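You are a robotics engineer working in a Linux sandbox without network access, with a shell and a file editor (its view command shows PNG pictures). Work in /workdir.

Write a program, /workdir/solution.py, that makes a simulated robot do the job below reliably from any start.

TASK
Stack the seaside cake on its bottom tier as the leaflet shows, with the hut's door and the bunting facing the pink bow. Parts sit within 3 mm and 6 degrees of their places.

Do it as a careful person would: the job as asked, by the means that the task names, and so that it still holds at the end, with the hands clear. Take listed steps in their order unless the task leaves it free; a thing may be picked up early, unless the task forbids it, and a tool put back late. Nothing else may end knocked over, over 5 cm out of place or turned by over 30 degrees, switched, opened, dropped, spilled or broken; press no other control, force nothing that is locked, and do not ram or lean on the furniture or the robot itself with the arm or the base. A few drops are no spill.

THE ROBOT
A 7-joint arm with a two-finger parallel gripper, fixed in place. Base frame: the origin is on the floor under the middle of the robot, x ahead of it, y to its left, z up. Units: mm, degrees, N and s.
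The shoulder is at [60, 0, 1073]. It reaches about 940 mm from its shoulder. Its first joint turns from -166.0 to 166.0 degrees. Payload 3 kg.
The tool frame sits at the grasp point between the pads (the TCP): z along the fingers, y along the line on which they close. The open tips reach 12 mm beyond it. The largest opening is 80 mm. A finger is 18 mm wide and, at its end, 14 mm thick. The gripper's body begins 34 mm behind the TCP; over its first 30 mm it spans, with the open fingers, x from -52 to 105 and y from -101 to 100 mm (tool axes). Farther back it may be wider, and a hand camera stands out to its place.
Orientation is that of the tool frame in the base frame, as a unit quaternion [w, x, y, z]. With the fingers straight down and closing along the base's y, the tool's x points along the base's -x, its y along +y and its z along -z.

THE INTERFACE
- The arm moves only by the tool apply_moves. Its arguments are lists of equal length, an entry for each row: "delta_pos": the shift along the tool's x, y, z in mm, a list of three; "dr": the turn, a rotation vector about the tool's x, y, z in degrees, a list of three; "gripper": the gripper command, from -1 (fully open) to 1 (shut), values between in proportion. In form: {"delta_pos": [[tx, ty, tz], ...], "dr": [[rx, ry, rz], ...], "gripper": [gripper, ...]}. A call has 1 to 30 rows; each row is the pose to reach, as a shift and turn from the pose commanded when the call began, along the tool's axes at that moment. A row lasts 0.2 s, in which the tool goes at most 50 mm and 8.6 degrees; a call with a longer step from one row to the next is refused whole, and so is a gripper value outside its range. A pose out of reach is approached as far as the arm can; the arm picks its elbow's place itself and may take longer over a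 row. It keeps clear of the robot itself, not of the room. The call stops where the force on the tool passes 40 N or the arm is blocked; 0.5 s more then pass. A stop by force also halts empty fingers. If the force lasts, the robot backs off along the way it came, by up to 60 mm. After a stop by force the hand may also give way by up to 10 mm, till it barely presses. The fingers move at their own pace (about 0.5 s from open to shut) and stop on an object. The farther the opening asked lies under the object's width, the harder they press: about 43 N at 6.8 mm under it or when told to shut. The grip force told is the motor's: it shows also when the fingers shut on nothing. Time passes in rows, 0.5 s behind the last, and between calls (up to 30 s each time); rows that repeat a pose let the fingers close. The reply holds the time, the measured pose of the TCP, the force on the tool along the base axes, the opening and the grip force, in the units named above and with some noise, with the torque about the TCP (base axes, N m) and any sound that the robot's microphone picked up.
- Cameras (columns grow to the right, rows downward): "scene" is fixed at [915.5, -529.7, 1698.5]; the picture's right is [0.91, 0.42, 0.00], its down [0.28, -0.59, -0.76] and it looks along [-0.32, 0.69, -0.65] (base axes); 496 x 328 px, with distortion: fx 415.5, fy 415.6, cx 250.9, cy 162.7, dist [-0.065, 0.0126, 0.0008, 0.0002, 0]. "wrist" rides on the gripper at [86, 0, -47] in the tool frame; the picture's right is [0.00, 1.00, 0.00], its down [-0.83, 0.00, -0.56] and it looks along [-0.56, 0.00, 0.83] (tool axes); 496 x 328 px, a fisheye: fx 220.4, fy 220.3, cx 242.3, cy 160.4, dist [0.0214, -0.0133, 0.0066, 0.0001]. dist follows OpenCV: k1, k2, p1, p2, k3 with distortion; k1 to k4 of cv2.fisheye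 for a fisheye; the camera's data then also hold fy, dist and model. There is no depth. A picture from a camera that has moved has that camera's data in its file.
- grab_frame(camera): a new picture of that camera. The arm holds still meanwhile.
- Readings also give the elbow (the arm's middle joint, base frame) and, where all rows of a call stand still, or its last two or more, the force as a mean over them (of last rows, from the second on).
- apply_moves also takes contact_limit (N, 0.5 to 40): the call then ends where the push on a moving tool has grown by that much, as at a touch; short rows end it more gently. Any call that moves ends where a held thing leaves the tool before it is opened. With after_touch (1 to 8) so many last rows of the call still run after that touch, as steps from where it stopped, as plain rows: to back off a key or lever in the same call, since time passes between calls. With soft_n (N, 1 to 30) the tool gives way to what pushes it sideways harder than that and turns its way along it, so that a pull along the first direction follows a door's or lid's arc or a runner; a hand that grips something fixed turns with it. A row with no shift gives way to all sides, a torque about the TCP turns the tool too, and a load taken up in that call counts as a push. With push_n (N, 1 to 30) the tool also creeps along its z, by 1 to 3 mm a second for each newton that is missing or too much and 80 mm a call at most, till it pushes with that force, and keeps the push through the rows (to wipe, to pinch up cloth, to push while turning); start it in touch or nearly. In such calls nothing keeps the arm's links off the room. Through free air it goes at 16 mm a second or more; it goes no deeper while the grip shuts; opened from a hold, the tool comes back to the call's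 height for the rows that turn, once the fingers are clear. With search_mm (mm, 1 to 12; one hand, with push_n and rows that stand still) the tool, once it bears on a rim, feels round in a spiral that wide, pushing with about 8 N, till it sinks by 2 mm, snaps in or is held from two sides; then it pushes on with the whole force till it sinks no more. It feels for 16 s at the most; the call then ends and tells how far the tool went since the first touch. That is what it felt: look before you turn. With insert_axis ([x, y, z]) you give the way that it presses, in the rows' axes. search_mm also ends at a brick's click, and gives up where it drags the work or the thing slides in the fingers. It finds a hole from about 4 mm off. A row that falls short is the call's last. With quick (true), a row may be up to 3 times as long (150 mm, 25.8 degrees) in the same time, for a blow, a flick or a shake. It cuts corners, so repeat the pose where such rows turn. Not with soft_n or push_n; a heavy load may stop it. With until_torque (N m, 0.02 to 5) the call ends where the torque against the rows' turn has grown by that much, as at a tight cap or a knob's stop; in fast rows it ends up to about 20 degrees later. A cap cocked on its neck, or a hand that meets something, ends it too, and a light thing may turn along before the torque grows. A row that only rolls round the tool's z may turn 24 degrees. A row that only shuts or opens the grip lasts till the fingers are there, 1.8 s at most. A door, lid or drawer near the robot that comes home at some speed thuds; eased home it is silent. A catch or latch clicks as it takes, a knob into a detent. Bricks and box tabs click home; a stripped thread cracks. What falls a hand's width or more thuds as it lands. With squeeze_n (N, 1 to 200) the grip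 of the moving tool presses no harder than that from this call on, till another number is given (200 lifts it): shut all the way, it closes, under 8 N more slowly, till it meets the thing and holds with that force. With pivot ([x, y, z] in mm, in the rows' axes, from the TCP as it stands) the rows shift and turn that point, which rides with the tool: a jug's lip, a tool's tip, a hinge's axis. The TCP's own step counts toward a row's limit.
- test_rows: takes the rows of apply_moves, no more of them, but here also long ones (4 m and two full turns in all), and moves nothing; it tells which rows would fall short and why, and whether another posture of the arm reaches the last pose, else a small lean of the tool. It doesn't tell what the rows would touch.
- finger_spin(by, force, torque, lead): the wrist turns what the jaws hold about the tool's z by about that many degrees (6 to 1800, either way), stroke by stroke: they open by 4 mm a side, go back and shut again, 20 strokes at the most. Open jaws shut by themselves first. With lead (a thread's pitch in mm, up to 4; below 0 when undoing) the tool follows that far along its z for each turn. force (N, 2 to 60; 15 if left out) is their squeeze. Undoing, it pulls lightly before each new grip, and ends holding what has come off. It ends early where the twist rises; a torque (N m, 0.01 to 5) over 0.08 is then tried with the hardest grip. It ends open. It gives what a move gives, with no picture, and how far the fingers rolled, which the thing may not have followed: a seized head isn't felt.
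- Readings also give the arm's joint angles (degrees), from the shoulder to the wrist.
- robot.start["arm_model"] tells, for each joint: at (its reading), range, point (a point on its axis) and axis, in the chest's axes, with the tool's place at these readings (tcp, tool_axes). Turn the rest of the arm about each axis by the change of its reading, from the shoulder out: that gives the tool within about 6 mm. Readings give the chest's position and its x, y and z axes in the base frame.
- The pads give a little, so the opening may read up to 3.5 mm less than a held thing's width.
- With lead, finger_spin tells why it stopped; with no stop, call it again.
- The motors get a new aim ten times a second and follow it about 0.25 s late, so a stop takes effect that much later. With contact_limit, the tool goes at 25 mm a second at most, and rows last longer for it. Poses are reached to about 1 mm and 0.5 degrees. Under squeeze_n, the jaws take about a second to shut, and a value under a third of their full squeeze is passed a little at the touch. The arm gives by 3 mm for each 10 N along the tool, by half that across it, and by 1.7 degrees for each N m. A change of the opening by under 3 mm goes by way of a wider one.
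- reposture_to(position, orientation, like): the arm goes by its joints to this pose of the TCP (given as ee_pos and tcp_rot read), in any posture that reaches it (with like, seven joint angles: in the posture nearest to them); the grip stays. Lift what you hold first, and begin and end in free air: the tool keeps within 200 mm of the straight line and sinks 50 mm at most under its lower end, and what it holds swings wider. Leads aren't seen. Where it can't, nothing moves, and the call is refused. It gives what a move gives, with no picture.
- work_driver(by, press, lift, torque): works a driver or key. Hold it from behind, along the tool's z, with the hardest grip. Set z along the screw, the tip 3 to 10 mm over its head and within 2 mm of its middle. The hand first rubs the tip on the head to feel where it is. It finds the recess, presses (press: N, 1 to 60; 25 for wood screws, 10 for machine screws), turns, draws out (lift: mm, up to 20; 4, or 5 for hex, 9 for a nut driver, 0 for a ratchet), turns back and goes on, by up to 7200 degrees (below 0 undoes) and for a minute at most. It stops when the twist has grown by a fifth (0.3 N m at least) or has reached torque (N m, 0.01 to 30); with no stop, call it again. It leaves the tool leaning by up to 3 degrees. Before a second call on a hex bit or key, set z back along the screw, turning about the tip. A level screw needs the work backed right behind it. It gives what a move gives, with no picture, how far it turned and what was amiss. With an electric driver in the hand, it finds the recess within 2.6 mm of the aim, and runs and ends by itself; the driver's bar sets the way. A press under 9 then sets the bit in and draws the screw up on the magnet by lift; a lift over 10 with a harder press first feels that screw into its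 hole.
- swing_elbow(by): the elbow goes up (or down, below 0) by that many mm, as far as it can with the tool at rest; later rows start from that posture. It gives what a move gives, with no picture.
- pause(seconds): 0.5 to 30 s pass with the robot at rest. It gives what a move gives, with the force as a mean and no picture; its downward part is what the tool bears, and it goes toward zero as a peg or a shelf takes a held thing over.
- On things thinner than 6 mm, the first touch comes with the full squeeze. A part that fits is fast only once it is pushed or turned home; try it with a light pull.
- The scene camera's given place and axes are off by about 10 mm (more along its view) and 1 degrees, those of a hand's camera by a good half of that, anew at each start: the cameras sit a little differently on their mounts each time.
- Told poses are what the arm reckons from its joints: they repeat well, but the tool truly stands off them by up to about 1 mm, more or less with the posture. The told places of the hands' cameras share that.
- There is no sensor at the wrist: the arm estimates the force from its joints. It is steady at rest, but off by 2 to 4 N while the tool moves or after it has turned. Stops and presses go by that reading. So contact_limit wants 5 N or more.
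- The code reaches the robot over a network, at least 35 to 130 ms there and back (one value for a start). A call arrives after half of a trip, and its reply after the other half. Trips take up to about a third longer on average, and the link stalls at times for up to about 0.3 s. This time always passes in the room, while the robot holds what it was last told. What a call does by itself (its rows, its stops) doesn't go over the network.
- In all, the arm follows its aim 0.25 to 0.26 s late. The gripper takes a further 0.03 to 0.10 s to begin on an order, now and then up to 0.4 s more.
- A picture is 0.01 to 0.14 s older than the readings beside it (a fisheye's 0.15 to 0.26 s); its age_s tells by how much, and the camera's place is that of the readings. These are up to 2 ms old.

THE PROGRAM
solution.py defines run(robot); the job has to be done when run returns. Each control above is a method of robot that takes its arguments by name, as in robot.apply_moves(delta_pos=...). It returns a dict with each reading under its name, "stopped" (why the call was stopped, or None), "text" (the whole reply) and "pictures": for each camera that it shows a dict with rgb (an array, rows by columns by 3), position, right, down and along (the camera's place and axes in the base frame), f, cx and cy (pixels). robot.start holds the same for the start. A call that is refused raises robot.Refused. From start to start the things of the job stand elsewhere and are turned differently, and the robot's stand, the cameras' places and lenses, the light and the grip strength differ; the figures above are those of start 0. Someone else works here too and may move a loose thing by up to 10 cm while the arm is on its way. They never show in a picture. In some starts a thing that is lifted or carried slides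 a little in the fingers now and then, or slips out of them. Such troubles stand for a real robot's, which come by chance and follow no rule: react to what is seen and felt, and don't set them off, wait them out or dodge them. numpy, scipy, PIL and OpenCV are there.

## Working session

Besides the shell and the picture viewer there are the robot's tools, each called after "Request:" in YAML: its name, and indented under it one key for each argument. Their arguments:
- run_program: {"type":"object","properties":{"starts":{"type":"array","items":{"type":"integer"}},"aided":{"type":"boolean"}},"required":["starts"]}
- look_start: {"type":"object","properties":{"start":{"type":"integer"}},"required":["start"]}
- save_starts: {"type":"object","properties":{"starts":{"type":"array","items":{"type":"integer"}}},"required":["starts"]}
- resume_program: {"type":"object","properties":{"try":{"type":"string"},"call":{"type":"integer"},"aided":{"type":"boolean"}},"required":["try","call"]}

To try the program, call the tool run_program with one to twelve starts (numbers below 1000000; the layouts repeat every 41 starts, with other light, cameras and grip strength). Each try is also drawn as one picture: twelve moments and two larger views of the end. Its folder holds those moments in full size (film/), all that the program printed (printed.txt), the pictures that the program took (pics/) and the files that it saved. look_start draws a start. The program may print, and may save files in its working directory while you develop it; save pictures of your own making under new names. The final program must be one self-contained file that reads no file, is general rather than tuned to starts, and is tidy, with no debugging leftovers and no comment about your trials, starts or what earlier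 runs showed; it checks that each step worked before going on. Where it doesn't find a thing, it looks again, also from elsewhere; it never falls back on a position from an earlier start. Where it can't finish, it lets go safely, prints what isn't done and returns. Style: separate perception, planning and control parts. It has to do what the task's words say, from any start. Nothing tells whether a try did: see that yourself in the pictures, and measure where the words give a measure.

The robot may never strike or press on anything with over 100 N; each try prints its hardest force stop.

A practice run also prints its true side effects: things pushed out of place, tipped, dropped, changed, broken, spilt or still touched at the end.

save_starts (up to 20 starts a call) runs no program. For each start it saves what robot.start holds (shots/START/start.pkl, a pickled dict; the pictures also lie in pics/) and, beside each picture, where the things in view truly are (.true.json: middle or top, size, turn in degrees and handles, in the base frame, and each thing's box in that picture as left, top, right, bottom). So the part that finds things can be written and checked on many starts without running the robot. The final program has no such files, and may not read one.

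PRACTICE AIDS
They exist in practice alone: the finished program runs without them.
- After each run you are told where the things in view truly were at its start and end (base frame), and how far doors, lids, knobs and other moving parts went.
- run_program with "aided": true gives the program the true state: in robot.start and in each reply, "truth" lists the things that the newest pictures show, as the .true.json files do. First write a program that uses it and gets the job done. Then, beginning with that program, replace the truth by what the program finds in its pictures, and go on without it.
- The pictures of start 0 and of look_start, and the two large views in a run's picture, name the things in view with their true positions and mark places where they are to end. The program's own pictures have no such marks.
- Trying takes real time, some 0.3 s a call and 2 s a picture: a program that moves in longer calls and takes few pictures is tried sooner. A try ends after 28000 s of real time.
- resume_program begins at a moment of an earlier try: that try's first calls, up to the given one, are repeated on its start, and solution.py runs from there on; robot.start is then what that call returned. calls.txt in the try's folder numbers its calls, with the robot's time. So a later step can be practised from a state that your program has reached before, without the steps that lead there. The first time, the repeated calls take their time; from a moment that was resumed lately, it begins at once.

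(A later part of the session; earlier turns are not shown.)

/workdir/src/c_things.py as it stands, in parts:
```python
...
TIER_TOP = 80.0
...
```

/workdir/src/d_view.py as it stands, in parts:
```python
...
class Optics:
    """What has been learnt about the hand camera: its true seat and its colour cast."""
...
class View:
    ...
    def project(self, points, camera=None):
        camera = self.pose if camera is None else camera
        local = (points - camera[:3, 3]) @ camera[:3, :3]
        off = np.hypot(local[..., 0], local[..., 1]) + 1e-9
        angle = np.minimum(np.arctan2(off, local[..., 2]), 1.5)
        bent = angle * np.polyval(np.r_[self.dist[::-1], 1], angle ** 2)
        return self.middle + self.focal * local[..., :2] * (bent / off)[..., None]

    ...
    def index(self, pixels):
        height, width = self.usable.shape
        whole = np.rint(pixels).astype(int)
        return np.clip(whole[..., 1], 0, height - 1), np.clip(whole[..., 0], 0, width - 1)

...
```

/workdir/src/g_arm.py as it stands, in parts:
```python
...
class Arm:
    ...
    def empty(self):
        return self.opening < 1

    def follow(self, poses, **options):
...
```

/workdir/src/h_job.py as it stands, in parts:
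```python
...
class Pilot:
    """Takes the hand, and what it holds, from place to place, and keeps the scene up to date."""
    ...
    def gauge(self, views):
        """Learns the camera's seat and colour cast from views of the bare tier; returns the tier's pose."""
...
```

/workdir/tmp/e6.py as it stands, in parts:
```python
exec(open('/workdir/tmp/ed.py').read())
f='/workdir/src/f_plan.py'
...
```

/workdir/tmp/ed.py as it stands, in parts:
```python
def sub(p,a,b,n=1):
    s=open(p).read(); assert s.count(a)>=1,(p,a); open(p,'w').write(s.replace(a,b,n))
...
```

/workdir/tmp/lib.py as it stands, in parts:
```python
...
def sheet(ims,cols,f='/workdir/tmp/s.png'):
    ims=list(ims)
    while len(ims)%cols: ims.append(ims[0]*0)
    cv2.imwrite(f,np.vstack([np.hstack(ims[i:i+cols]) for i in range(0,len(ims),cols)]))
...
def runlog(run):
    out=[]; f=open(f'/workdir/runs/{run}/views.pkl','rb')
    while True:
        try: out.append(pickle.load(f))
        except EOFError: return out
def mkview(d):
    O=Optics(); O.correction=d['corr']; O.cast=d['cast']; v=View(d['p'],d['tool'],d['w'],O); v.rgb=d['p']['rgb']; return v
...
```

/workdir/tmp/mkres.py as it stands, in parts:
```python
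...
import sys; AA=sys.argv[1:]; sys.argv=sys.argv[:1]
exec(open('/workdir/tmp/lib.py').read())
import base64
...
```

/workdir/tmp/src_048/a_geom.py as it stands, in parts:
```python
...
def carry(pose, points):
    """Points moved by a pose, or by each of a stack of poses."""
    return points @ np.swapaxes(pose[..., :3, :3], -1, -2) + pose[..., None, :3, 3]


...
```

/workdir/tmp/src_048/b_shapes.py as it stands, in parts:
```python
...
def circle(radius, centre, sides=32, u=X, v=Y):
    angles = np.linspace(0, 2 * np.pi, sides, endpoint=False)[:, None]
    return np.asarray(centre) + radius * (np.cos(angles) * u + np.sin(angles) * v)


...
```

```bash
cd /workdir && python3 - <<'E'
exec(open('tmp/ed.py').read())
sub('src/g_arm.py','''        return self.opening < 1
''','''        return self.opening < 1 or "left the tool" in (self.stopped or "")
''')
E
grep -h -A2 -E "left the tool.* w [45]" runs/*/trace.txt | cut -c1-130 | grep -E "SETBACK|follow"; ./mk.sh; awk 'length>120{print FILENAME": "FNR": "length}' src/*.py
```

```text
 695.2    follow stopped in row 18: the held thing left the tool; the commanded pose is {'heard': 'thud, thud'} [329.0, 449.4, 115
 695.2 SETBACK the arm didn't arrive: stopped in row 18: the held thing left the tool; the commanded pose is now the measured one 
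 698.5    follow None {'heard': 'thud, thud'} [349.3, 333.7, 1096.0] w 0.0
 722.6    follow stopped in row 24: the held thing left the tool; the commanded pose is {'heard': 'thud'} [-81.2, 622.0, 967.3] w 
 722.6 SETBACK the arm didn't arrive: stopped in row 24: the held thing left the tool; the commanded pose is now the measured one 
 726.6 SETBACK the bunting arch slipped out of the fingers v 72
 953.7    follow stopped in row 16: the held thing left the tool; the commanded pose is {'heard': 'thud'} [125.2, 589.9, 1146.9] w
 953.7 SETBACK the arm didn't arrive: stopped in row 16: the held thing left the tool; the commanded pose is now the measured one 
 956.6 SETBACK the bunting arch slipped out of the fingers v 98
 709.2    follow stopped in row 12: the held thing left the tool; the commanded pose is {'heard': 'thud'} [170.5, 421.6, 988.6] w 
 709.2 SETBACK the arm didn't arrive: stopped in row 12: the held thing left the tool; the commanded pose is now the measured one 
 713.3    follow None {'heard': 'thud, thud, thud'} [118.3, 510.2, 1102.6] w 0.0
2113 /workdir/solution.py
```

Request:
run_program:
  starts: [390,386,399,400,401,402,403,404,405,406,407,408]
  aided: true

```text
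start 390: the program ran to its end; ended at 629 s after 394 calls; force stops 0; side effects: none; picture: runs/058_start390/film.png
truly, at the start (base frame, mm): bottom tier middle [470.0, 373.0, 780.0], turned 158.0 degrees; cake pillar middle [202.0, 453.0, 801.0], turned -45.0 degrees; cake pillar middle [247.0, 407.0, 801.0], turned -45.0 degrees; cake pillar middle [247.0, 498.0, 801.0], turned -45.0 degrees; cake pillar middle [293.0, 453.0, 801.0], turned -45.0 degrees; separator plate middle [343.0, 598.0, 763.0], turned 140.0 degrees; top tier middle [774.0, 114.0, 796.0], turned 135.0 degrees; beach hut middle [650.0, 241.0, 775.0], turned 179.0 degrees; beach ball middle [731.0, -19.0, 750.0], turned 31.0 degrees; bunting arch middle [623.0, 149.0, 799.0], turned -45.0 degrees
truly, at the end (base frame, mm): bottom tier middle [470.0, 372.0, 780.0], turned 158.0 degrees; cake pillar middle [519.0, 393.0, 839.0], turned 72.0 degrees; cake pillar middle [420.0, 351.0, 839.0], turned 67.0 degrees; cake pillar middle [491.0, 322.0, 839.0], turned 162.0 degrees; separator plate middle [470.0, 372.0, 911.0], turned 68.0 degrees; top tier middle [470.0, 372.0, 957.0], turned -22.0 degrees; beach hut middle [470.0, 372.0, 839.0], turned 158.0 degrees; beach ball middle [406.0, 398.0, 824.0], turned 173.0 degrees; bunting arch middle [470.0, 372.0, 997.0], turned 158.0 degrees
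The cake is stacked.

start 386: the program ran to its end; ended at 626 s after 402 calls; force stops 0; side effects: none; picture: runs/058_start386/film.png
truly, at the start (base frame, mm): bottom tier middle [528.0, 313.0, 780.0], turned -38.0 degrees; cake pillar middle [273.0, 382.0, 801.0], turned -45.0 degrees; cake pillar middle [318.0, 337.0, 801.0], turned -45.0 degrees; cake pillar middle [318.0, 427.0, 801.0], turned -45.0 degrees; cake pillar middle [363.0, 382.0, 801.0], turned -45.0 degrees; separator plate middle [383.0, 557.0, 763.0], turned 100.0 degrees; top tier middle [733.0, 217.0, 796.0], turned -126.0 degrees; beach hut middle [617.0, -24.0, 775.0], turned 80.0 degrees; beach ball middle [492.0, 106.0, 762.0], turned 127.0 degrees; bunting arch middle [694.0, 79.0, 799.0], turned -45.0 degrees
truly, at the end (base frame, mm): bottom tier middle [528.0, 312.0, 780.0], turned -38.0 degrees; cake pillar middle [474.0, 306.0, 839.0], turned 140.0 degrees; cake pillar middle [534.0, 259.0, 839.0], turned 142.0 degrees; separator plate middle [528.0, 312.0, 911.0], turned 51.0 degrees; top tier middle [528.0, 313.0, 957.0], turned -39.0 degrees; beach ball middle [582.0, 269.0, 824.0], turned 67.0 degrees; bunting arch middle [529.0, 314.0, 997.0], turned -39.0 degrees
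The cake is stacked.

start 399: the program ran to its end; ended at 684 s after 420 calls; force stops 0; side effects: none; picture: runs/058_start399/film.png
truly, at the start (base frame, mm): bottom tier middle [191.0, 539.0, 780.0], turned -28.0 degrees; cake pillar middle [-77.0, 463.0, 801.0], turned 0.0 degrees; cake pillar middle [-13.0, 463.0, 801.0], turned 0.0 degrees; cake pillar middle [-77.0, 527.0, 801.0], turned 0.0 degrees; cake pillar middle [-13.0, 527.0, 801.0], turned 0.0 degrees; separator plate middle [-190.0, 642.0, 763.0], turned -86.0 degrees; top tier middle [331.0, 782.0, 796.0], turned -51.0 degrees; beach hut middle [571.0, 554.0, 757.0], turned -47.0 degrees; beach ball middle [590.0, 474.0, 750.0], turned 89.0 degrees; bunting arch middle [435.0, 546.0, 799.0], turned 0.0 degrees
truly, at the end (base frame, mm): bottom tier middle [191.0, 539.0, 780.0], turned -28.0 degrees; cake pillar middle [242.0, 555.0, 839.0], turned -35.0 degrees; cake pillar middle [208.0, 487.0, 839.0], turned -19.0 degrees; cake pillar middle [140.0, 522.0, 839.0], turned -28.0 degrees; separator plate middle [191.0, 539.0, 911.0], turned 63.0 degrees; top tier middle [192.0, 539.0, 957.0], turned 153.0 degrees; beach hut middle [191.0, 539.0, 839.0], turned -28.0 degrees; beach ball middle [253.0, 507.0, 824.0], turned 152.0 degrees; bunting arch middle [191.0, 537.0, 998.0], turned -27.0 degrees
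The cake is stacked.

start 400: the program ran to its end; ended at 625 s after 417 calls; force stops 0; side effects: none; picture: runs/058_start400/film.png
truly, at the start (base frame, mm): bottom tier middle [679.0, 323.0, 780.0], turned 111.0 degrees; cake pillar middle [379.0, 417.0, 801.0], turned -45.0 degrees; cake pillar middle [424.0, 372.0, 801.0], turned -45.0 degrees; cake pillar middle [424.0, 463.0, 801.0], turned -45.0 degrees; cake pillar middle [469.0, 417.0, 801.0], turned -45.0 degrees; separator plate middle [519.0, 561.0, 763.0], turned 127.0 degrees; top tier middle [919.0, 218.0, 796.0], turned -60.0 degrees; beach hut middle [914.0, 14.0, 775.0], turned 142.0 degrees; beach ball middle [530.0, 178.0, 762.0], turned 40.0 degrees; bunting arch middle [800.0, 114.0, 799.0], turned -45.0 degrees
truly, at the end (base frame, mm): bottom tier middle [678.0, 323.0, 780.0], turned 111.0 degrees; cake pillar middle [727.0, 301.0, 839.0], turned 113.0 degrees; cake pillar middle [656.0, 274.0, 839.0], turned 108.0 degrees; cake pillar middle [629.0, 345.0, 839.0], turned 103.0 degrees; separator plate middle [678.0, 323.0, 911.0], turned -69.0 degrees; top tier middle [678.0, 323.0, 957.0], turned 111.0 degrees; beach hut middle [678.0, 323.0, 839.0], turned 111.0 degrees; beach ball middle [653.0, 388.0, 824.0], turned 81.0 degrees; bunting arch middle [679.0, 323.0, 998.0], turned 111.0 degrees
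The cake is stacked.

start 401: the program ran to its end; ended at 611 s after 392 calls; force stops 0; side effects: none; picture: runs/058_start401/film.png
truly, at the start (base frame, mm): bottom tier middle [561.0, 362.0, 780.0], turned 67.0 degrees; cake pillar middle [308.0, 488.0, 801.0], turned -45.0 degrees; cake pillar middle [353.0, 443.0, 801.0], turned -45.0 degrees; cake pillar middle [353.0, 533.0, 801.0], turned -45.0 degrees; cake pillar middle [399.0, 488.0, 801.0], turned -45.0 degrees; separator plate middle [398.0, 682.0, 763.0], turned 162.0 degrees; top tier middle [812.0, 247.0, 796.0], turned -48.0 degrees; beach hut middle [771.0, 455.0, 775.0], turned -159.0 degrees; beach ball middle [700.0, 41.0, 762.0], turned 19.0 degrees; bunting arch middle [729.0, 185.0, 799.0], turned -45.0 degrees
truly, at the end (base frame, mm): bottom tier middle [561.0, 362.0, 780.0], turned 67.0 degrees; cake pillar middle [541.0, 412.0, 839.0], turned 60.0 degrees; cake pillar middle [511.0, 342.0, 839.0], turned 66.0 degrees; cake pillar middle [581.0, 312.0, 839.0], turned 67.0 degrees; separator plate middle [561.0, 362.0, 911.0], turned -113.0 degrees; top tier middle [561.0, 362.0, 957.0], turned 67.0 degrees; beach hut middle [561.0, 362.0, 839.0], turned 67.0 degrees; beach ball middle [588.0, 426.0, 824.0], turned -52.0 degrees; bunting arch middle [560.0, 362.0, 997.0], turned 67.0 degrees
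The cake is stacked.

start 402: the program ran to its end; ended at 615 s after 419 calls; force stops 0; side effects: none; picture: runs/058_start402/film.png
truly, at the start (base frame, mm): bottom tier middle [542.0, 378.0, 780.0], turned -35.0 degrees; cake pillar middle [273.0, 453.0, 801.0], turned -45.0 degrees; cake pillar middle [318.0, 407.0, 801.0], turned -45.0 degrees; cake pillar middle [318.0, 498.0, 801.0], turned -45.0 degrees; cake pillar middle [363.0, 453.0, 801.0], turned -45.0 degrees; separator plate middle [419.0, 582.0, 763.0], turned 145.0 degrees; top tier middle [804.0, 414.0, 796.0], turned -148.0 degrees; beach hut middle [506.0, 148.0, 775.0], turned 6.0 degrees; beach ball middle [376.0, 318.0, 762.0], turned 55.0 degrees; bunting arch middle [694.0, 149.0, 799.0], turned -45.0 degrees
truly, at the end (base frame, mm): bottom tier middle [542.0, 377.0, 780.0], turned -35.0 degrees; cake pillar middle [533.0, 430.0, 839.0], turned 154.0 degrees; cake pillar middle [489.0, 367.0, 839.0], turned -126.0 degrees; cake pillar middle [552.0, 324.0, 839.0], turned -163.0 degrees; separator plate middle [543.0, 377.0, 911.0], turned 145.0 degrees; top tier middle [542.0, 377.0, 957.0], turned -35.0 degrees; beach hut middle [543.0, 377.0, 839.0], turned -35.0 degrees; beach ball middle [599.0, 338.0, 824.0], turned 55.0 degrees; bunting arch middle [541.0, 375.0, 997.0], turned -35.0 degrees
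Setback: the top tier isn't where it was.
Setback: the top tier isn't where it was.
The cake is stacked.

start 403: the program ran to its end; ended at 623 s after 387 calls; force stops 0; side effects: none; picture: runs/058_start403/film.png
truly, at the start (base frame, mm): bottom tier middle [150.0, 653.0, 780.0], turned 178.0 degrees; cake pillar middle [-77.0, 463.0, 801.0], turned 0.0 degrees; cake pillar middle [-13.0, 463.0, 801.0], turned 0.0 degrees; cake pillar middle [-77.0, 527.0, 801.0], turned 0.0 degrees; cake pillar middle [-13.0, 527.0, 801.0], turned 0.0 degrees; separator plate middle [-93.0, 688.0, 763.0], turned -80.0 degrees; top tier middle [424.0, 730.0, 796.0], turned -17.0 degrees; beach hut middle [547.0, 404.0, 775.0], turned 67.0 degrees; beach ball middle [543.0, 552.0, 762.0], turned -83.0 degrees; bunting arch middle [435.0, 546.0, 799.0], turned 0.0 degrees
truly, at the end (base frame, mm): bottom tier middle [150.0, 652.0, 780.0], turned 178.0 degrees; cake pillar middle [190.0, 689.0, 839.0], turned -116.0 degrees; cake pillar middle [111.0, 615.0, 839.0], turned -111.0 degrees; cake pillar middle [187.0, 613.0, 839.0], turned -180.0 degrees; separator plate middle [151.0, 653.0, 911.0], turned 178.0 degrees; top tier middle [151.0, 653.0, 957.0], turned 178.0 degrees; beach hut middle [150.0, 653.0, 839.0], turned 178.0 degrees; beach ball middle [82.0, 655.0, 824.0], turned 88.0 degrees; bunting arch middle [151.0, 652.0, 998.0], turned 178.0 degrees
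The cake is stacked.

start 404: the program crashed; ended at 12 s after 12 calls; force stops 0; side effects: none; picture: runs/058_start404/film.png
truly, at the start (base frame, mm): bottom tier middle [311.0, 553.0, 780.0], turned -55.0 degrees; cake pillar middle [25.0, 629.0, 801.0], turned -45.0 degrees; cake pillar middle [71.0, 584.0, 801.0], turned -45.0 degrees; cake pillar middle [71.0, 675.0, 801.0], turned -45.0 degrees; cake pillar middle [116.0, 629.0, 801.0], turned -45.0 degrees; separator plate middle [153.0, 788.0, 763.0], turned 32.0 degrees; top tier middle [588.0, 348.0, 796.0], turned 126.0 degrees; beach hut middle [403.0, 181.0, 775.0], turned 99.0 degrees; beach ball middle [603.0, 534.0, 762.0], turned 35.0 degrees; bunting arch middle [446.0, 326.0, 799.0], turned -45.0 degrees
truly, at the end (base frame, mm): bottom tier middle [311.0, 553.0, 780.0], turned -55.0 degrees; cake pillar middle [25.0, 629.0, 801.0], turned -45.0 degrees; cake pillar middle [71.0, 584.0, 801.0], turned -45.0 degrees; cake pillar middle [71.0, 675.0, 801.0], turned -45.0 degrees; cake pillar middle [116.0, 629.0, 801.0], turned -45.0 degrees; separator plate middle [153.0, 788.0, 763.0], turned 32.0 degrees; top tier middle [588.0, 348.0, 796.0], turned 126.0 degrees; beach hut middle [403.0, 181.0, 775.0], turned 99.0 degrees; beach ball middle [603.0, 534.0, 762.0], turned 35.0 degrees; bunting arch middle [446.0, 326.0, 799.0], turned -45.0 degrees
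Traceback (most recent call last):
  File "solution.py", line 2059, in run
    undone = Builder(robot).build()
  File "solution.py", line 1831, in build
    self.pilot.survey()
    ~~~~~~~~~~~~~~~~~^^
  File "solution.py", line 1747, in survey
    scene = self.scene = Scene(tier, table_outline(views, tier))
                                     ~~~~~~~~~~~~~^^^^^^^^^^^^^
  File "solution.py", line 694, in table_outline
    return ConvexHull(places[labels == np.bincount(around).argmax(), :2])
                                       ~~~~~~~~~~~~~~~~~~~~~~~~~~^^
ValueError: attempt to get argmax of an empty sequence

start 405: the program ran to its end; ended at 546 s after 386 calls; force stops 0; side effects: none; picture: runs/058_start405/film.png
truly, at the start (base frame, mm): bottom tier middle [549.0, 267.0, 780.0], turned -52.0 degrees; cake pillar middle [344.0, 382.0, 801.0], turned -45.0 degrees; cake pillar middle [389.0, 337.0, 801.0], turned -45.0 degrees; cake pillar middle [389.0, 427.0, 801.0], turned -45.0 degrees; cake pillar middle [434.0, 382.0, 801.0], turned -45.0 degrees; separator plate middle [445.0, 531.0, 763.0], turned 38.0 degrees; top tier middle [922.0, 192.0, 796.0], turned -112.0 degrees; beach hut middle [810.0, 298.0, 775.0], turned 53.0 degrees; beach ball middle [660.0, 21.0, 762.0], turned -152.0 degrees; bunting arch middle [765.0, 79.0, 799.0], turned -45.0 degrees
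truly, at the end (base frame, mm): bottom tier middle [548.0, 266.0, 780.0], turned -52.0 degrees; cake pillar middle [555.0, 320.0, 839.0], turned 75.0 degrees; cake pillar middle [495.0, 273.0, 839.0], turned -52.0 degrees; cake pillar middle [542.0, 213.0, 839.0], turned -51.0 degrees; separator plate middle [548.0, 266.0, 911.0], turned -51.0 degrees; top tier middle [548.0, 266.0, 957.0], turned 128.0 degrees; beach hut middle [549.0, 266.0, 839.0], turned -52.0 degrees; beach ball middle [592.0, 213.0, 824.0], turned -82.0 degrees; bunting arch middle [549.0, 267.0, 998.0], turned -52.0 degrees
The cake is stacked.

start 406: the program ran to its end; ended at 592 s after 395 calls; force stops 0; side effects: none; picture: runs/058_start406/film.png
truly, at the start (base frame, mm): bottom tier middle [499.0, 284.0, 780.0], turned 62.0 degrees; cake pillar middle [308.0, 417.0, 801.0], turned -45.0 degrees; cake pillar middle [354.0, 372.0, 801.0], turned -45.0 degrees; cake pillar middle [354.0, 462.0, 801.0], turned -45.0 degrees; cake pillar middle [399.0, 417.0, 801.0], turned -45.0 degrees; separator plate middle [435.0, 583.0, 763.0], turned 53.0 degrees; top tier middle [884.0, 334.0, 796.0], turned 168.0 degrees; beach hut middle [617.0, 148.0, 775.0], turned -30.0 degrees; beach ball middle [805.0, 107.0, 762.0], turned -112.0 degrees; bunting arch middle [729.0, 114.0, 799.0], turned -45.0 degrees
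truly, at the end (base frame, mm): bottom tier middle [498.0, 283.0, 780.0], turned 62.0 degrees; cake pillar middle [549.0, 299.0, 839.0], turned 61.0 degrees; cake pillar middle [446.0, 267.0, 839.0], turned 62.0 degrees; cake pillar middle [514.0, 231.0, 839.0], turned 62.0 degrees; separator plate middle [498.0, 282.0, 911.0], turned 152.0 degrees; top tier middle [497.0, 282.0, 957.0], turned 62.0 degrees; bunting arch middle [496.0, 282.0, 998.0], turned 62.0 degrees
The cake is stacked.

start 407: the program ran to its end; ended at 568 s after 391 calls; force stops 0; side effects: none; picture: runs/058_start407/film.png
truly, at the start (base frame, mm): bottom tier middle [232.0, 652.0, 780.0], turned 35.0 degrees; cake pillar middle [-77.0, 513.0, 801.0], turned 0.0 degrees; cake pillar middle [-13.0, 513.0, 801.0], turned 0.0 degrees; cake pillar middle [-77.0, 577.0, 801.0], turned 0.0 degrees; cake pillar middle [-13.0, 577.0, 801.0], turned 0.0 degrees; separator plate middle [-62.0, 712.0, 763.0], turned 2.0 degrees; top tier middle [576.0, 628.0, 796.0], turned -77.0 degrees; beach hut middle [435.0, 452.0, 775.0], turned 93.0 degrees; beach ball middle [311.0, 467.0, 762.0], turned -29.0 degrees; bunting arch middle [435.0, 596.0, 799.0], turned 0.0 degrees
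truly, at the end (base frame, mm): bottom tier middle [232.0, 652.0, 780.0], turned 35.0 degrees; cake pillar middle [285.0, 642.0, 840.0], turned 95.0 degrees; cake pillar middle [242.0, 705.0, 839.0], turned 81.0 degrees; cake pillar middle [223.0, 599.0, 839.0], turned 117.0 degrees; cake pillar middle [180.0, 661.0, 840.0], turned 27.0 degrees; separator plate middle [232.0, 652.0, 912.0], turned 35.0 degrees; top tier middle [232.0, 652.0, 957.0], turned 35.0 degrees; beach hut middle [232.0, 652.0, 839.0], turned 35.0 degrees; bunting arch middle [233.0, 651.0, 998.0], turned 35.0 degrees
The cake is stacked.

start 408: the program ran to its end; ended at 668 s after 441 calls; force stops 0; side effects: none; picture: runs/058_start408/film.png
truly, at the start (base frame, mm): bottom tier middle [486.0, 392.0, 780.0], turned -36.0 degrees; cake pillar middle [237.0, 488.0, 801.0], turned -45.0 degrees; cake pillar middle [283.0, 443.0, 801.0], turned -45.0 degrees; cake pillar middle [283.0, 533.0, 801.0], turned -45.0 degrees; cake pillar middle [328.0, 488.0, 801.0], turned -45.0 degrees; separator plate middle [382.0, 648.0, 763.0], turned 55.0 degrees; top tier middle [802.0, 282.0, 796.0], turned 159.0 degrees; beach hut middle [590.0, 293.0, 757.0], turned 14.0 degrees; beach ball middle [491.0, 140.0, 762.0], turned -98.0 degrees; bunting arch middle [658.0, 185.0, 799.0], turned -45.0 degrees
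truly, at the end (base frame, mm): bottom tier middle [485.0, 391.0, 780.0], turned -35.0 degrees; cake pillar middle [539.0, 401.0, 839.0], turned 70.0 degrees; cake pillar middle [432.0, 383.0, 839.0], turned -35.0 degrees; cake pillar middle [494.0, 339.0, 839.0], turned -38.0 degrees; separator plate middle [485.0, 392.0, 911.0], turned -35.0 degrees; top tier middle [485.0, 392.0, 957.0], turned 145.0 degrees; beach hut middle [486.0, 391.0, 839.0], turned -36.0 degrees; beach ball middle [542.0, 351.0, 824.0], turned -125.0 degrees; bunting arch middle [485.0, 391.0, 998.0], turned -35.0 degrees
The cake is stacked.
```

```bash
cd /workdir && cat runs/058_start404/trace.txt; cat > tmp/q13.py <<'E'
exec(open('/workdir/tmp/lib.py').read())
L=runlog('058_start404'); vs=[mkview(d) for d in L]; O=Optics()
for v in vs: v.optics=O
class P: optics=O
tier=Pilot.gauge(P,vs); print(O.cast)
for v in vs:
    pts=np.vstack([circle(r,tier[:3,3],48) for r in (125,135,150)])
    c=v.chroma[v.index(v.project(pts))]; print('table',np.median(c,0).round(3),np.median(c-O.cast,0).round(3),np.median(v.rgb[v.index(v.project(pts))],0),'icing',np.median(v.rgb[v.index(v.project(carry(tier,circle(25,TIER_TOP*Z))))],0))
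sheet([v.rgb[:,:,::-1] for v in vs[-3:]]+[cv2.imread(f'/workdir/runs/058_start404/pics/000_{c}.png') for c in ('scene','wrist')],3)
E
OMP_NUM_THREADS=1 python3 tmp/q13.py
```

```text
  12.2 gauge p[311.9 553.1 741.3] y-55.6 t0.0 [ 4.25  1.67  3.75 -0.04 -0.86  0.51] [0.02 0.02]
[0.0183866  0.02236557]
table [-0.133  0.063] [-0.152  0.041] [145.5 166.  176.5] icing [253. 249. 255.]
table [-0.136  0.069] [-0.154  0.046] [112.  129.5 139. ] icing [169. 164. 178.]
table [-0.138  0.061] [-0.157  0.038] [122.  141.  150.5] icing [254.  252.5 255. ]
```

View /workdir/tmp/s.png

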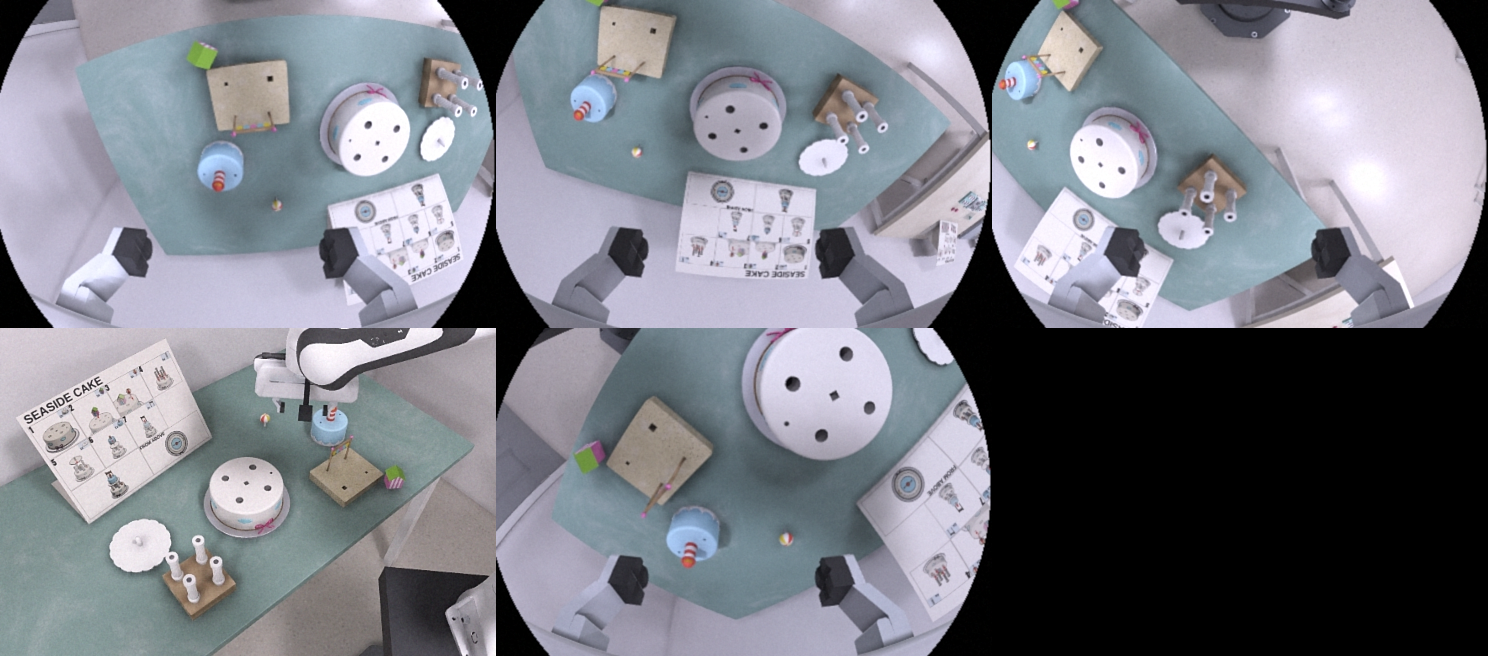

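```bash
cd /workdir && wc -l src/* && cat mk.sh && cat src/e_search.py
```

```text
    91 src/a_geom.py
   142 src/b_shapes.py
   195 src/c_things.py
   186 src/d_view.py
   370 src/e_search.py
   530 src/f_plan.py
   109 src/g_arm.py
   437 src/h_job.py
  2060 total
#!/bin/bash
cd /workdir; if [ "$1" = final ]; then cat src/[a-z]_*.py > solution.py; else cat src/[a-z]_*.py tmp/dbg.py $@ > solution.py; fi
cd /tmp && python3 -c "exec(open('/workdir/solution.py').read())" && wc -l /workdir/solution.py


def tier_from_holes(view):
    """The bottom tier's pose, but for quarter turns, from its four holes round a fifth; None if it isn't shown."""
    grey = view.tones[..., 0]
    dark = (grey < 0.68 * cv2.morphologyEx(grey, cv2.MORPH_CLOSE, np.ones((35, 35)))) & (view.usable > 0)
    _, _, stats, middles = cv2.connectedComponentsWithStats(dark.astype(np.uint8))
    width, height, area = stats[:, 2:].T
    spots = view.on_plane(middles[(area >= 4) & (area < 900) & (area > 0.45 * width * height)], view.eye[2] - 1)
    spots = (spots - view.eye) @ (1, 1j, 0)
    spread, found = np.hypot(*PILLAR_HOLES[0]), []
    for centre, corner in itertools.permutations(spots, 2):
        arm = corner - centre
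        if 100 < spread / abs(arm) < 650 and 0 <= np.angle(arm) < 1.7:
            gaps = np.abs(centre + arm * 1j ** np.arange(4)[:, None] - spots)
            if gaps.min(1).max() < 0.15 * abs(arm):
                corners = spots[gaps.argmin(1)]
                centre, arm = corners.mean(), np.mean(corners / 1j ** np.arange(4))
                top = view.eye + np.array([centre.real, centre.imag, -1]) * spread / abs(arm)
                pose = shift(*top - TIER_TOP * Z) @ turn(Z, np.angle(arm, deg=True) - 45)
                pose = fit(TIER.shape, pose, [view], (5, 5, 10, 2, 2, 3), blurs=(2.5, 1.5, 1, 0.7))
                found.append((edge_support(TIER.shape, pose, [view]), pose))
    support, pose = max(found, key=lambda pair: pair[0], default=(0, None))
    return pose if support > 0.45 else None


def tier_front(views, pose):
    """The tier's pose turned by quarters so that the ball's hole and the pink bow are where they belong."""
    def signs(turned):
        hole = carry(turned, np.vstack([[*BALL_HOLE, TIER_TOP], circle(7, (*BALL_HOLE, TIER_TOP), 8)]))
        bow, total = carry(turned, box(range(-20, 21, 4), (-93,), range(10, 31, 4))), 0
        for view in views:
            if view.sees(hole, []).all():
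                grey = view.tones[view.index(view.project(hole))][:, 0]
                total += 1 - grey[0] / np.median(grey[1:])
            seen = bow[view.sees(bow, [(TIER.shape, turned)])]
            total += np.sum(view.colours()[view.index(view.project(seen))][:, COLOUR_INDEX["pink"]] > -1) / len(bow)
        return total

    return max((pose @ turn(Z, angle) for angle in (0, 90, 180, 270)), key=signs)


def calibrate(views, sightings):
    """Finds the camera's true seat from sightings of the tier; returns the tier's pose and the scatter in pixels."""
    holes = np.array([(x, y, TIER_TOP) for x, y in [(0, 0), *PILLAR_HOLES]])
    first = shift(*sightings[0][:3, 3]) @ turn(Z, heading(sightings[0][:3, 0]))
    pixels = [view.project(carry(nearest_turn(pose, first, 90), holes)) for view, pose in zip(views, sightings)]

    def tier_at(state):
        return first @ shift(*state[6:9]) @ turn(Z, state[9])

    def misses(state):
        points = carry(tier_at(state), holes)
        rows = [view.project(points, view.told @ nudge(state[:6])) - seen for view, seen in zip(views, pixels)]
        return np.r_[np.ravel(rows), 0.3 * state[:6] / (6, 6, 10, 0.6, 0.6, 0.6)]

    result = least_squares(misses, np.zeros(10), loss="soft_l1", f_scale=0.5)
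    views[0].optics.correction = nudge(result.x[:6])
    return tier_at(result.x), result.fun[:-6].std()


def colour_cast(views, sightings):
    """The hue that the white icing has in the pictures."""
    icing = [view.chroma[view.index(view.project(carry(pose, circle(25, TIER_TOP * Z))))]
             for view, pose in zip(views, sightings)]
    return np.median(np.vstack(icing), axis=0)


def table_outline(views, tier):
    """The outline of the table top that the tier stands on."""
    ticks = np.arange(-1200, 1201, 15)
    places = box(ticks, ticks, (0,)) + tier[:3, 3]
    votes = np.zeros(len(places))
    for view in views:
        pixels = view.index(view.project(places))
        votes += (view.colours()[pixels][:, COLOUR_INDEX["table"]] > -0.5) * view.usable[pixels]
    mask = cv2.morphologyEx((votes > 0).astype(np.uint8).reshape(len(ticks), -1), cv2.MORPH_OPEN, np.ones((3, 3)))
    labels = cv2.connectedComponents(mask)[1].ravel()
    around = labels[(labels > 0) & (np.linalg.norm(places - tier[:3, 3], axis=1) < 250)]
    return ConvexHull(places[labels == np.bincount(around).argmax(), :2])


class Evidence:
    """How much better each colour would explain each pixel of a view than the table and the known things do."""

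    def __init__(self, view, scene, screens):
        self.view = view
        height, width = view.usable.shape
        self.rays = view.rays(box(np.arange(0.5, height, 2), np.arange(0.5, width, 2), (0,))[:, 1::-1])
        depths, colours = view.cast_rays(self.rays, screens)
        bare = np.isinf(depths)
        self.depths = np.where(bare, (scene.table - view.eye[2]) / np.minimum(self.rays[:, 2], -0.01), depths)
        colours[bare & (scene.beyond_table(view.eye + self.rays * self.depths[:, None]) < -5)] = COLOUR_INDEX["table"]
        colours, trust = (np.kron(a.reshape(height // 2, -1), np.ones((2, 2), a.dtype))
                          for a in (colours, np.where(bare, 1, 0.6)))
        logs = view.colours()
        pale = logs[..., [COLOUR_INDEX[name] for name in ("white", "table", "foam", "wood")]].max(-1)
        known = np.where(colours < 0, pale, np.take_along_axis(logs, colours[..., None], -1)[..., 0])
        gains = (logs - known[..., None]) * view.usable[..., None]
        self.gains = np.where(gains > 0, gains * trust[..., None], gains * (colours >= 0)[..., None])

    def rate(self, shape, poses, count):
        """For each pose: the gain over the shape's silhouette, the gain left over just round it, and its size."""
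        points, colours = carry(poses, shape.skin[:count]), shape.skin_colours[:count]
        distances = np.linalg.norm(points - self.view.eye, axis=-1)
        normals = shape.skin_normals[:count] @ np.swapaxes(poses[:, :3, :3], 1, 2)
        pixels, middles = self.view.project(points), self.view.project(carry(poses, shape.centre[None]))
        rows, columns = self.view.index(pixels)
        shown = distances < self.depths[rows // 2 * (self.gains.shape[1] // 2) + columns // 2] + 8
        areas = np.maximum(np.sum(normals * (self.view.eye - points), -1) / distances, 0) * (400 / distances) ** 2
        areas *= shown * self.view.usable[rows, columns]
        inner = self.gains[rows, columns, colours]
        outer = self.gains[(*self.view.index(middles + 1.3 * (pixels - middles)), colours)]
        beyond = 1.3 ** 2 * np.maximum(outer, 0) - np.maximum(inner, 0)
        return np.mean(areas * inner, 1), np.mean(areas * beyond, 1), areas.mean(1)

    def spots(self, colour, heights, random):
        """Places at these heights over what is known, drawn where that colour is unexplained."""
        gains = cv2.blur(self.gains[::2, ::2, colour], (2, 2)).ravel()
        chances = np.maximum(gains - 1, 0) ** 2 * (self.rays[:, 2] < -0.25) + 1e-9
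        picks = random.choice(len(chances), len(heights), p=chances / chances.sum())
        return self.view.eye + self.rays[picks] * (self.depths[picks] + heights / self.rays[picks, 2])[:, None]


def likeness(shape, poses, evidence, count=400):
    """For each pose, how much of the views the shape explains there, and how well its colours agree."""
    gains, beyond, sizes = np.sum([each.rate(shape, poses, count) for each in evidence], axis=0)
    gains = gains - np.maximum(beyond, 0)
    return gains, gains / (sizes + 0.03)


def dropped(shape, poses, relief, sunk=0.0):
    """The poses, each raised or lowered until the shape rests on what is under it, or has sunk that far into it."""
    points = carry(poses, np.vstack([shape.corners[::len(shape.corners) // 60 + 1], shape.skin[:60]]))
    floors = points[..., 2].min(1, keepdims=True)
    gaps = relief.gaps(points) + np.maximum(floors + sunk - points[..., 2], 0)
    poses = poses.copy()
    poses[:, 2, 3] -= np.minimum(gaps.min(1), floors[:, 0] - relief.table)
    return poses


def guesses(shape, up, evidence, count, random):
    """Poses with that side up, each of which puts some vivid point of the shape on a pixel of its colour."""
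    rest = swing(up, Z)
    upper = shape.skin_normals @ up > -0.3
    vivid = upper & (shape.skin_colours != COLOUR_INDEX["white"])
    picks = random.choice(np.flatnonzero(vivid if vivid.mean() > 0.1 else upper), count)
    poses = nudges(np.outer(random.uniform(0, 360, count), np.r_[0, 0, 0, Z])) @ rest
    anchors = np.einsum("nij,nj->ni", poses[:, :3, :3], shape.skin[picks])
    heights = anchors[:, 2] - carry(rest, shape.corners)[:, 2].min()
    sources = random.integers(len(evidence), size=count)
    for source, colour in set(zip(sources, shape.skin_colours[picks])):
        these = (sources == source) & (shape.skin_colours[picks] == colour)
        poses[these, :3, 3] = evidence[source].spots(colour, heights[these], random) - anchors[these]
    return poses


def climb(shape, poses, evidence, relief, sunk, tilt, random):
    """Slides, turns and tilts resting poses at random, keeping what explains the views better; the best come first."""
    for scale, count in zip(np.geomspace(1, 0.1, 9), np.geomspace(100, 400, 9).astype(int)):
        steps = random.normal(0, scale, (len(poses), 12, 6)) * (shape.radius / 4, shape.radius / 4, 0, tilt, tilt, 25)
        steps[:, 0] = 0
        middles = nudges(np.c_[carry(poses, shape.centre[None])[:, 0], np.zeros((len(poses), 3))])[:, None]
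        trials = middles @ nudges(steps.reshape(-1, 6)).reshape(-1, 12, 4, 4) @ inverse(middles) @ poses[:, None]
        trials = dropped(shape, trials.reshape(-1, 4, 4), relief, sunk)
        gains = likeness(shape, trials, evidence, count)[0].reshape(-1, 12)
        poses = trials.reshape(-1, 12, 4, 4)[np.arange(len(poses)), gains.argmax(1)]
        poses = poses[np.argsort(-gains.max(1))[:max(3, len(poses) * 3 // 4)]]
    return poses


def search(kind, evidence, relief, askew):
    """Poses at which the kind's colours best explain the views: as it rests on a level surface, or else askew."""
    random, shape, found = np.random.default_rng(0), kind.shape, []
    rests = [([Z], 0), ([Z], kind.peg), (kind.lying, 0)] if kind.peg else [([Z], 0)]
    if askew:
        rolls = (0,) if kind in ROUND else range(0, 360, 60)
        rests = [([up for tilt in range(first, first + 60, 15) for up in tilted(tilt, rolls)], 0)
                 for first in (10, 70, 130)]
    for ups, sunk in rests:
        starts = []
        for up in ups:
            poses = dropped(shape, guesses(shape, up, evidence, 1500 // min(len(ups), 5), random), relief, sunk)
            starts.extend(poses[np.argsort(-likeness(shape, poses, evidence, 80)[0])[:max(16 // len(ups), 5)]])
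        if starts:
            found.extend(climb(shape, np.array(starts), evidence, relief, sunk, 15 * askew, random)[:3])
    return found


def pillars_on_icing(tier, views, relief):
    """Poses of a pillar lying on the white tier, where colour tells nothing: both its sides run along edges."""
    ticks, heights = np.arange(-84, 85, 3), np.linspace(4, 112, 19)
    radii = np.interp(heights, (36, 40, 47, 103, 105), (8.7, 13, 9.6, 9.6, 12.5))[:, None]
    middles = carry(tier, box(ticks, ticks, (TIER_TOP + 13,)))
    middles = middles[np.abs(relief.gaps(middles) - 13) < 3]
    greys = [np.log(cv2.GaussianBlur(view.tones[..., 0], (0, 0), 0.8) + 6) for view in views]
    slopes = [(cv2.Sobel(grey, -1, 1, 0) + 1j * cv2.Sobel(grey, -1, 0, 1)) * view.usable
              for grey, view in zip(greys, views)]
    found = []
    for angle in range(0, 360, 4):
        pose = turn(Z, angle) @ turn(Y, 90) @ shift(z=-PILLAR.shape.centre[2])
        axis, scores = middles[:, None] + carry(pose, heights[:, None] * Z), 0
        for view, slope in zip(views, slopes):
            aside = unit(np.cross(middles - view.eye, pose[:3, 2]))[:, None]
            for side in (-1, 1):
                pixels = view.project(axis + side * radii * aside)
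                edges = slope[view.index(pixels)] / (unit(pixels[:, -1:] - pixels[:, :1]) @ (1, 1j))[:, [0]]
                across = np.maximum(np.abs(edges.imag) - np.abs(edges.real), 0)
                scores += np.sqrt(np.mean(across ** 2 / (across ** 2 + 0.06), axis=1))
        scores = scores * (relief.gaps(axis, 4).min(1) > 0)
        found.append((scores.max(), shift(*middles[scores.argmax()]) @ pose))
    return [pose for _, pose in sorted(found, key=lambda pair: -pair[0])[:4]]


def best_turn(shape, pose, views, screens, turns):
    """The pose turned about its own z so that the marks on the shape match best."""
    return max((pose @ turn(Z, angle) for angle in turns),
               key=lambda turned: edge_support(shape, turned, views, screens, drawn_only=True))


class Scene:
    """What is known of the table and the things on it."""

    def __init__(self, tier_pose, outline):
        self.tier = Thing(TIER, tier_pose)
        self.table, self.outline = tier_pose[2, 3], outline
        self.things = [self.tier]

    def all(self, kind):
        return [thing for thing in self.things if thing.kind is kind]

    def present(self, *without):
        return [thing for thing in self.things if thing.pose is not None and thing not in without]

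    def screens(self, *without):
        return [(thing.kind.shape, thing.pose) for thing in self.present(*without)]

    def relief(self, *without):
        return Relief(self.table, self.present(*without))

    def beyond_table(self, points):
        return (points[:, :2] @ self.outline.equations[:, :2].T + self.outline.equations[:, 2]).max(1)

    def support(self, thing, views, pose=None):
        return edge_support(thing.kind.shape, thing.pose if pose is None else pose, views, self.screens(thing))

    def shown(self, thing, views):
        """How much of the thing's edges the views ought to show."""
        return sum(line.weights.sum() for line in outlines(thing.kind.shape, thing.pose, views, self.screens(thing), 2))

    def fitted(self, thing, views, freedom, pose=None, **options):
        pose = thing.pose if pose is None else pose
        return fit(thing.kind.shape, pose, views, freedom, self.screens(thing), **options)

    def leant(self, arch, views, pose):
        """The arch's pose, leant in its holes as the views show it."""
        return max((pose @ turn(X, lean) for lean in np.linspace(-ARCH_PLAY, ARCH_PLAY, 5)),
                   key=lambda leant: self.support(arch, views, leant))

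    def refined(self, thing, views, pose):
        """The pose fitted as closely as the way in which the thing rests allows."""
        kind, blurs = thing.kind, (6, 4, 2.5, 1.5, 1, 0.7)
        reach = max(5, kind.shape.radius / 12)
        freedom = (reach, reach, 1.5, kind.wobble, kind.wobble, 10)
        if angle_between(pose[:3, 2], Z) < 1 and abs(pose[2, 3] - self.table) < 1.5:
            pose = shift(*pose[:2, 3], self.table) @ turn(Z, heading(pose[:3, 0]))
            freedom = (reach, reach, 0.05, 0.05, 0.05, 10)
        elif angle_between(nearest_rest(kind, pose), pose[2, :3]) > 4:
            freedom = (reach, reach, 4, 12, 12, 10)
        elif kind is ARCH and pose[2, 2] > 0.9:
            pose, freedom = self.leant(thing, views, pose), (2, 2, 1, 1.5, 1.5, 2)
        pose = self.fitted(thing, views, freedom, pose, blurs=blurs)
        if kind in (PLATE, TOP_TIER, TIER):
            pose = best_turn(kind.shape, pose, views, self.screens(thing), np.arange(0, kind.period, 3.75))
            pose = self.fitted(thing, views, freedom, pose, blurs=blurs[2:])
        return pose

    def in_fingers(self, thing, view):
        """The pose of a held thing; it is taken to have slid only where that fits the view clearly better."""
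        def score(pose):
            return self.support(thing, [view], pose)

        near = self.fitted(thing, [view], (0.6, 0.8, 0.4, 1, 1, 1.5), frame=view.tool)
        starts = [(thing.pose, (12, 8, 5, 3))]
        if score(near) < 0.7:
            starts += [(shift(z=rise) @ thing.pose, (3,)) for rise in (-15, -10, -5, 5)]
        if score(near) < 0.55:
            starts += [(view.tool @ turn(Y, angle) @ inverse(view.tool) @ thing.pose, (8, 5, 3))
                       for angle in (-30, -20, -10, 10, 20, 30)]
        far = max((self.fitted(thing, [view], (5, 1, 5, 2, 6, 4), pose, frame=view.tool, blurs=(*wide, 2, 1.5, 1, 0.7))
                   for pose, wide in starts), key=score)
        return far if score(far) > score(near) + 0.08 else near

    def remeasure(self, base, riders, views):
        """Corrects a base's place by a little, if the views bear that out; the things that ride on it go along."""
        blurs = (4, 2.5, 1.5, 1, 0.7) if base is self.tier else (1.5, 1, 0.7)
        pose = self.fitted(base, views, (1, 1, 0.05, 0.02, 0.02, 0.5), blurs=blurs)
        if self.support(base, views, pose) > self.support(base, views) - 0.03:
            motion = pose @ inverse(base.pose)
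            for thing in [base, *riders]:
                thing.pose = motion @ thing.pose

    def sockets(self, thing):
        """The free places at which other things could bear the thing."""
        places = [base.pose @ local for base in self.present()
                  for kind, local in base.kind.sockets if kind is thing.kind]
        return [place for place in places
                if all(np.linalg.norm(other.pose[:3, 3] - place[:3, 3]) > 10 for other in self.present(thing))]

    def _candidates(self, thing, views, evidence):
        """Batches of rough poses for the thing, from the likeliest sort of place to the oddest."""
        def best(poses):
            gains = likeness(kind.shape, np.array(poses), evidence)[0] if poses else np.zeros(0)
            return [poses[i] for i in np.argsort(-gains)[:4]]

        kind, relief = thing.kind, self.relief(thing)
        yield best(self.sockets(thing))
        yield best(search(kind, evidence, relief, askew=False)) + ([] if thing.pose is None else [thing.pose])
        if kind is PILLAR:
            yield pillars_on_icing(self.tier.pose, views, relief)
        if kind in PARTS:
            yield best(search(kind, evidence, relief, askew=True))

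    def locate(self, thing, views):
        """Looks for the thing in the views and tells whether it was found; if so, it is given its new pose."""
        evidence, found = [Evidence(view, self, self.screens(thing)) for view in views], []
        for batch in self._candidates(thing, views, evidence):
            for pose in (self.refined(thing, views, rough) for rough in batch):
                (gain,), (agreement,) = likeness(thing.kind.shape, pose[None], evidence)
                support, on_table = self.support(thing, views, pose), self.beyond_table(pose[None, :3, 3])[0] < 120
                vouched = agreement > 0.3 and thing.kind is not FOAM  # wood in glare has the foam's colour
                if support > (0.42 if vouched else 0.52) and agreement > -0.1 and on_table:
                    found.append((max(gain, 0.01) * (0.5 + support), support, pose))
            found.sort(key=lambda entry: -entry[0])
            if found and found[0][1] > 0.62:
                break
        if found:
            thing.pose = found[0][2]
        return bool(found)

    def gone_from(self, thing, views):
        """Whether one of the views plainly shows that the thing is no longer where it was."""
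        shape = thing.kind.shape
        points, colours = carry(thing.pose, shape.skin[:150]), np.unique(shape.skin_colours)
        for view in views:
            facing = np.sum(shape.skin_normals[:150] @ thing.pose[:3, :3].T * unit(view.eye - points), axis=1) > 0.5
            seen = facing & view.sees(points, self.screens(thing))
            near = np.linalg.norm(thing.middle - view.eye) < (260 if thing.kind is ARCH else 650)
            if near and seen.sum() > 0.6 * facing.sum():
                logs = view.colours()[view.index(view.project(points[seen]))]
                if np.mean(logs[:, colours].max(1) > -1.2) < 0.4 and self.support(thing, [view]) < 0.5:
                    return True
        return False

    def in_doubt(self, thing, views):
        """Whether the views speak against the thing's being within a few millimetres of its pose."""
        pose = self.fitted(thing, views, (1, 1, 1, 0.5, 0.5, 1), blurs=(2.5, 1.5, 1, 0.7))
        misfit = self.shown(thing, views) > 70 and self.support(thing, views, pose) < 0.42
        return misfit or self.gone_from(thing, views)

    def follow_tier(self, riders, views):
        """Finds the bottom tier anew, with the things that ride on it; tells whether it was found."""
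        offsets = [inverse(self.tier.pose) @ thing.pose for thing in riders]
        for thing in riders:
            thing.pose = None
        found = self.locate(self.tier, views)
        self.tier.pose = tier_front(views, self.tier.pose) if found else self.tier.pose
        for thing, offset in zip(riders, offsets):
            thing.pose = self.tier.pose @ offset
        return found
```

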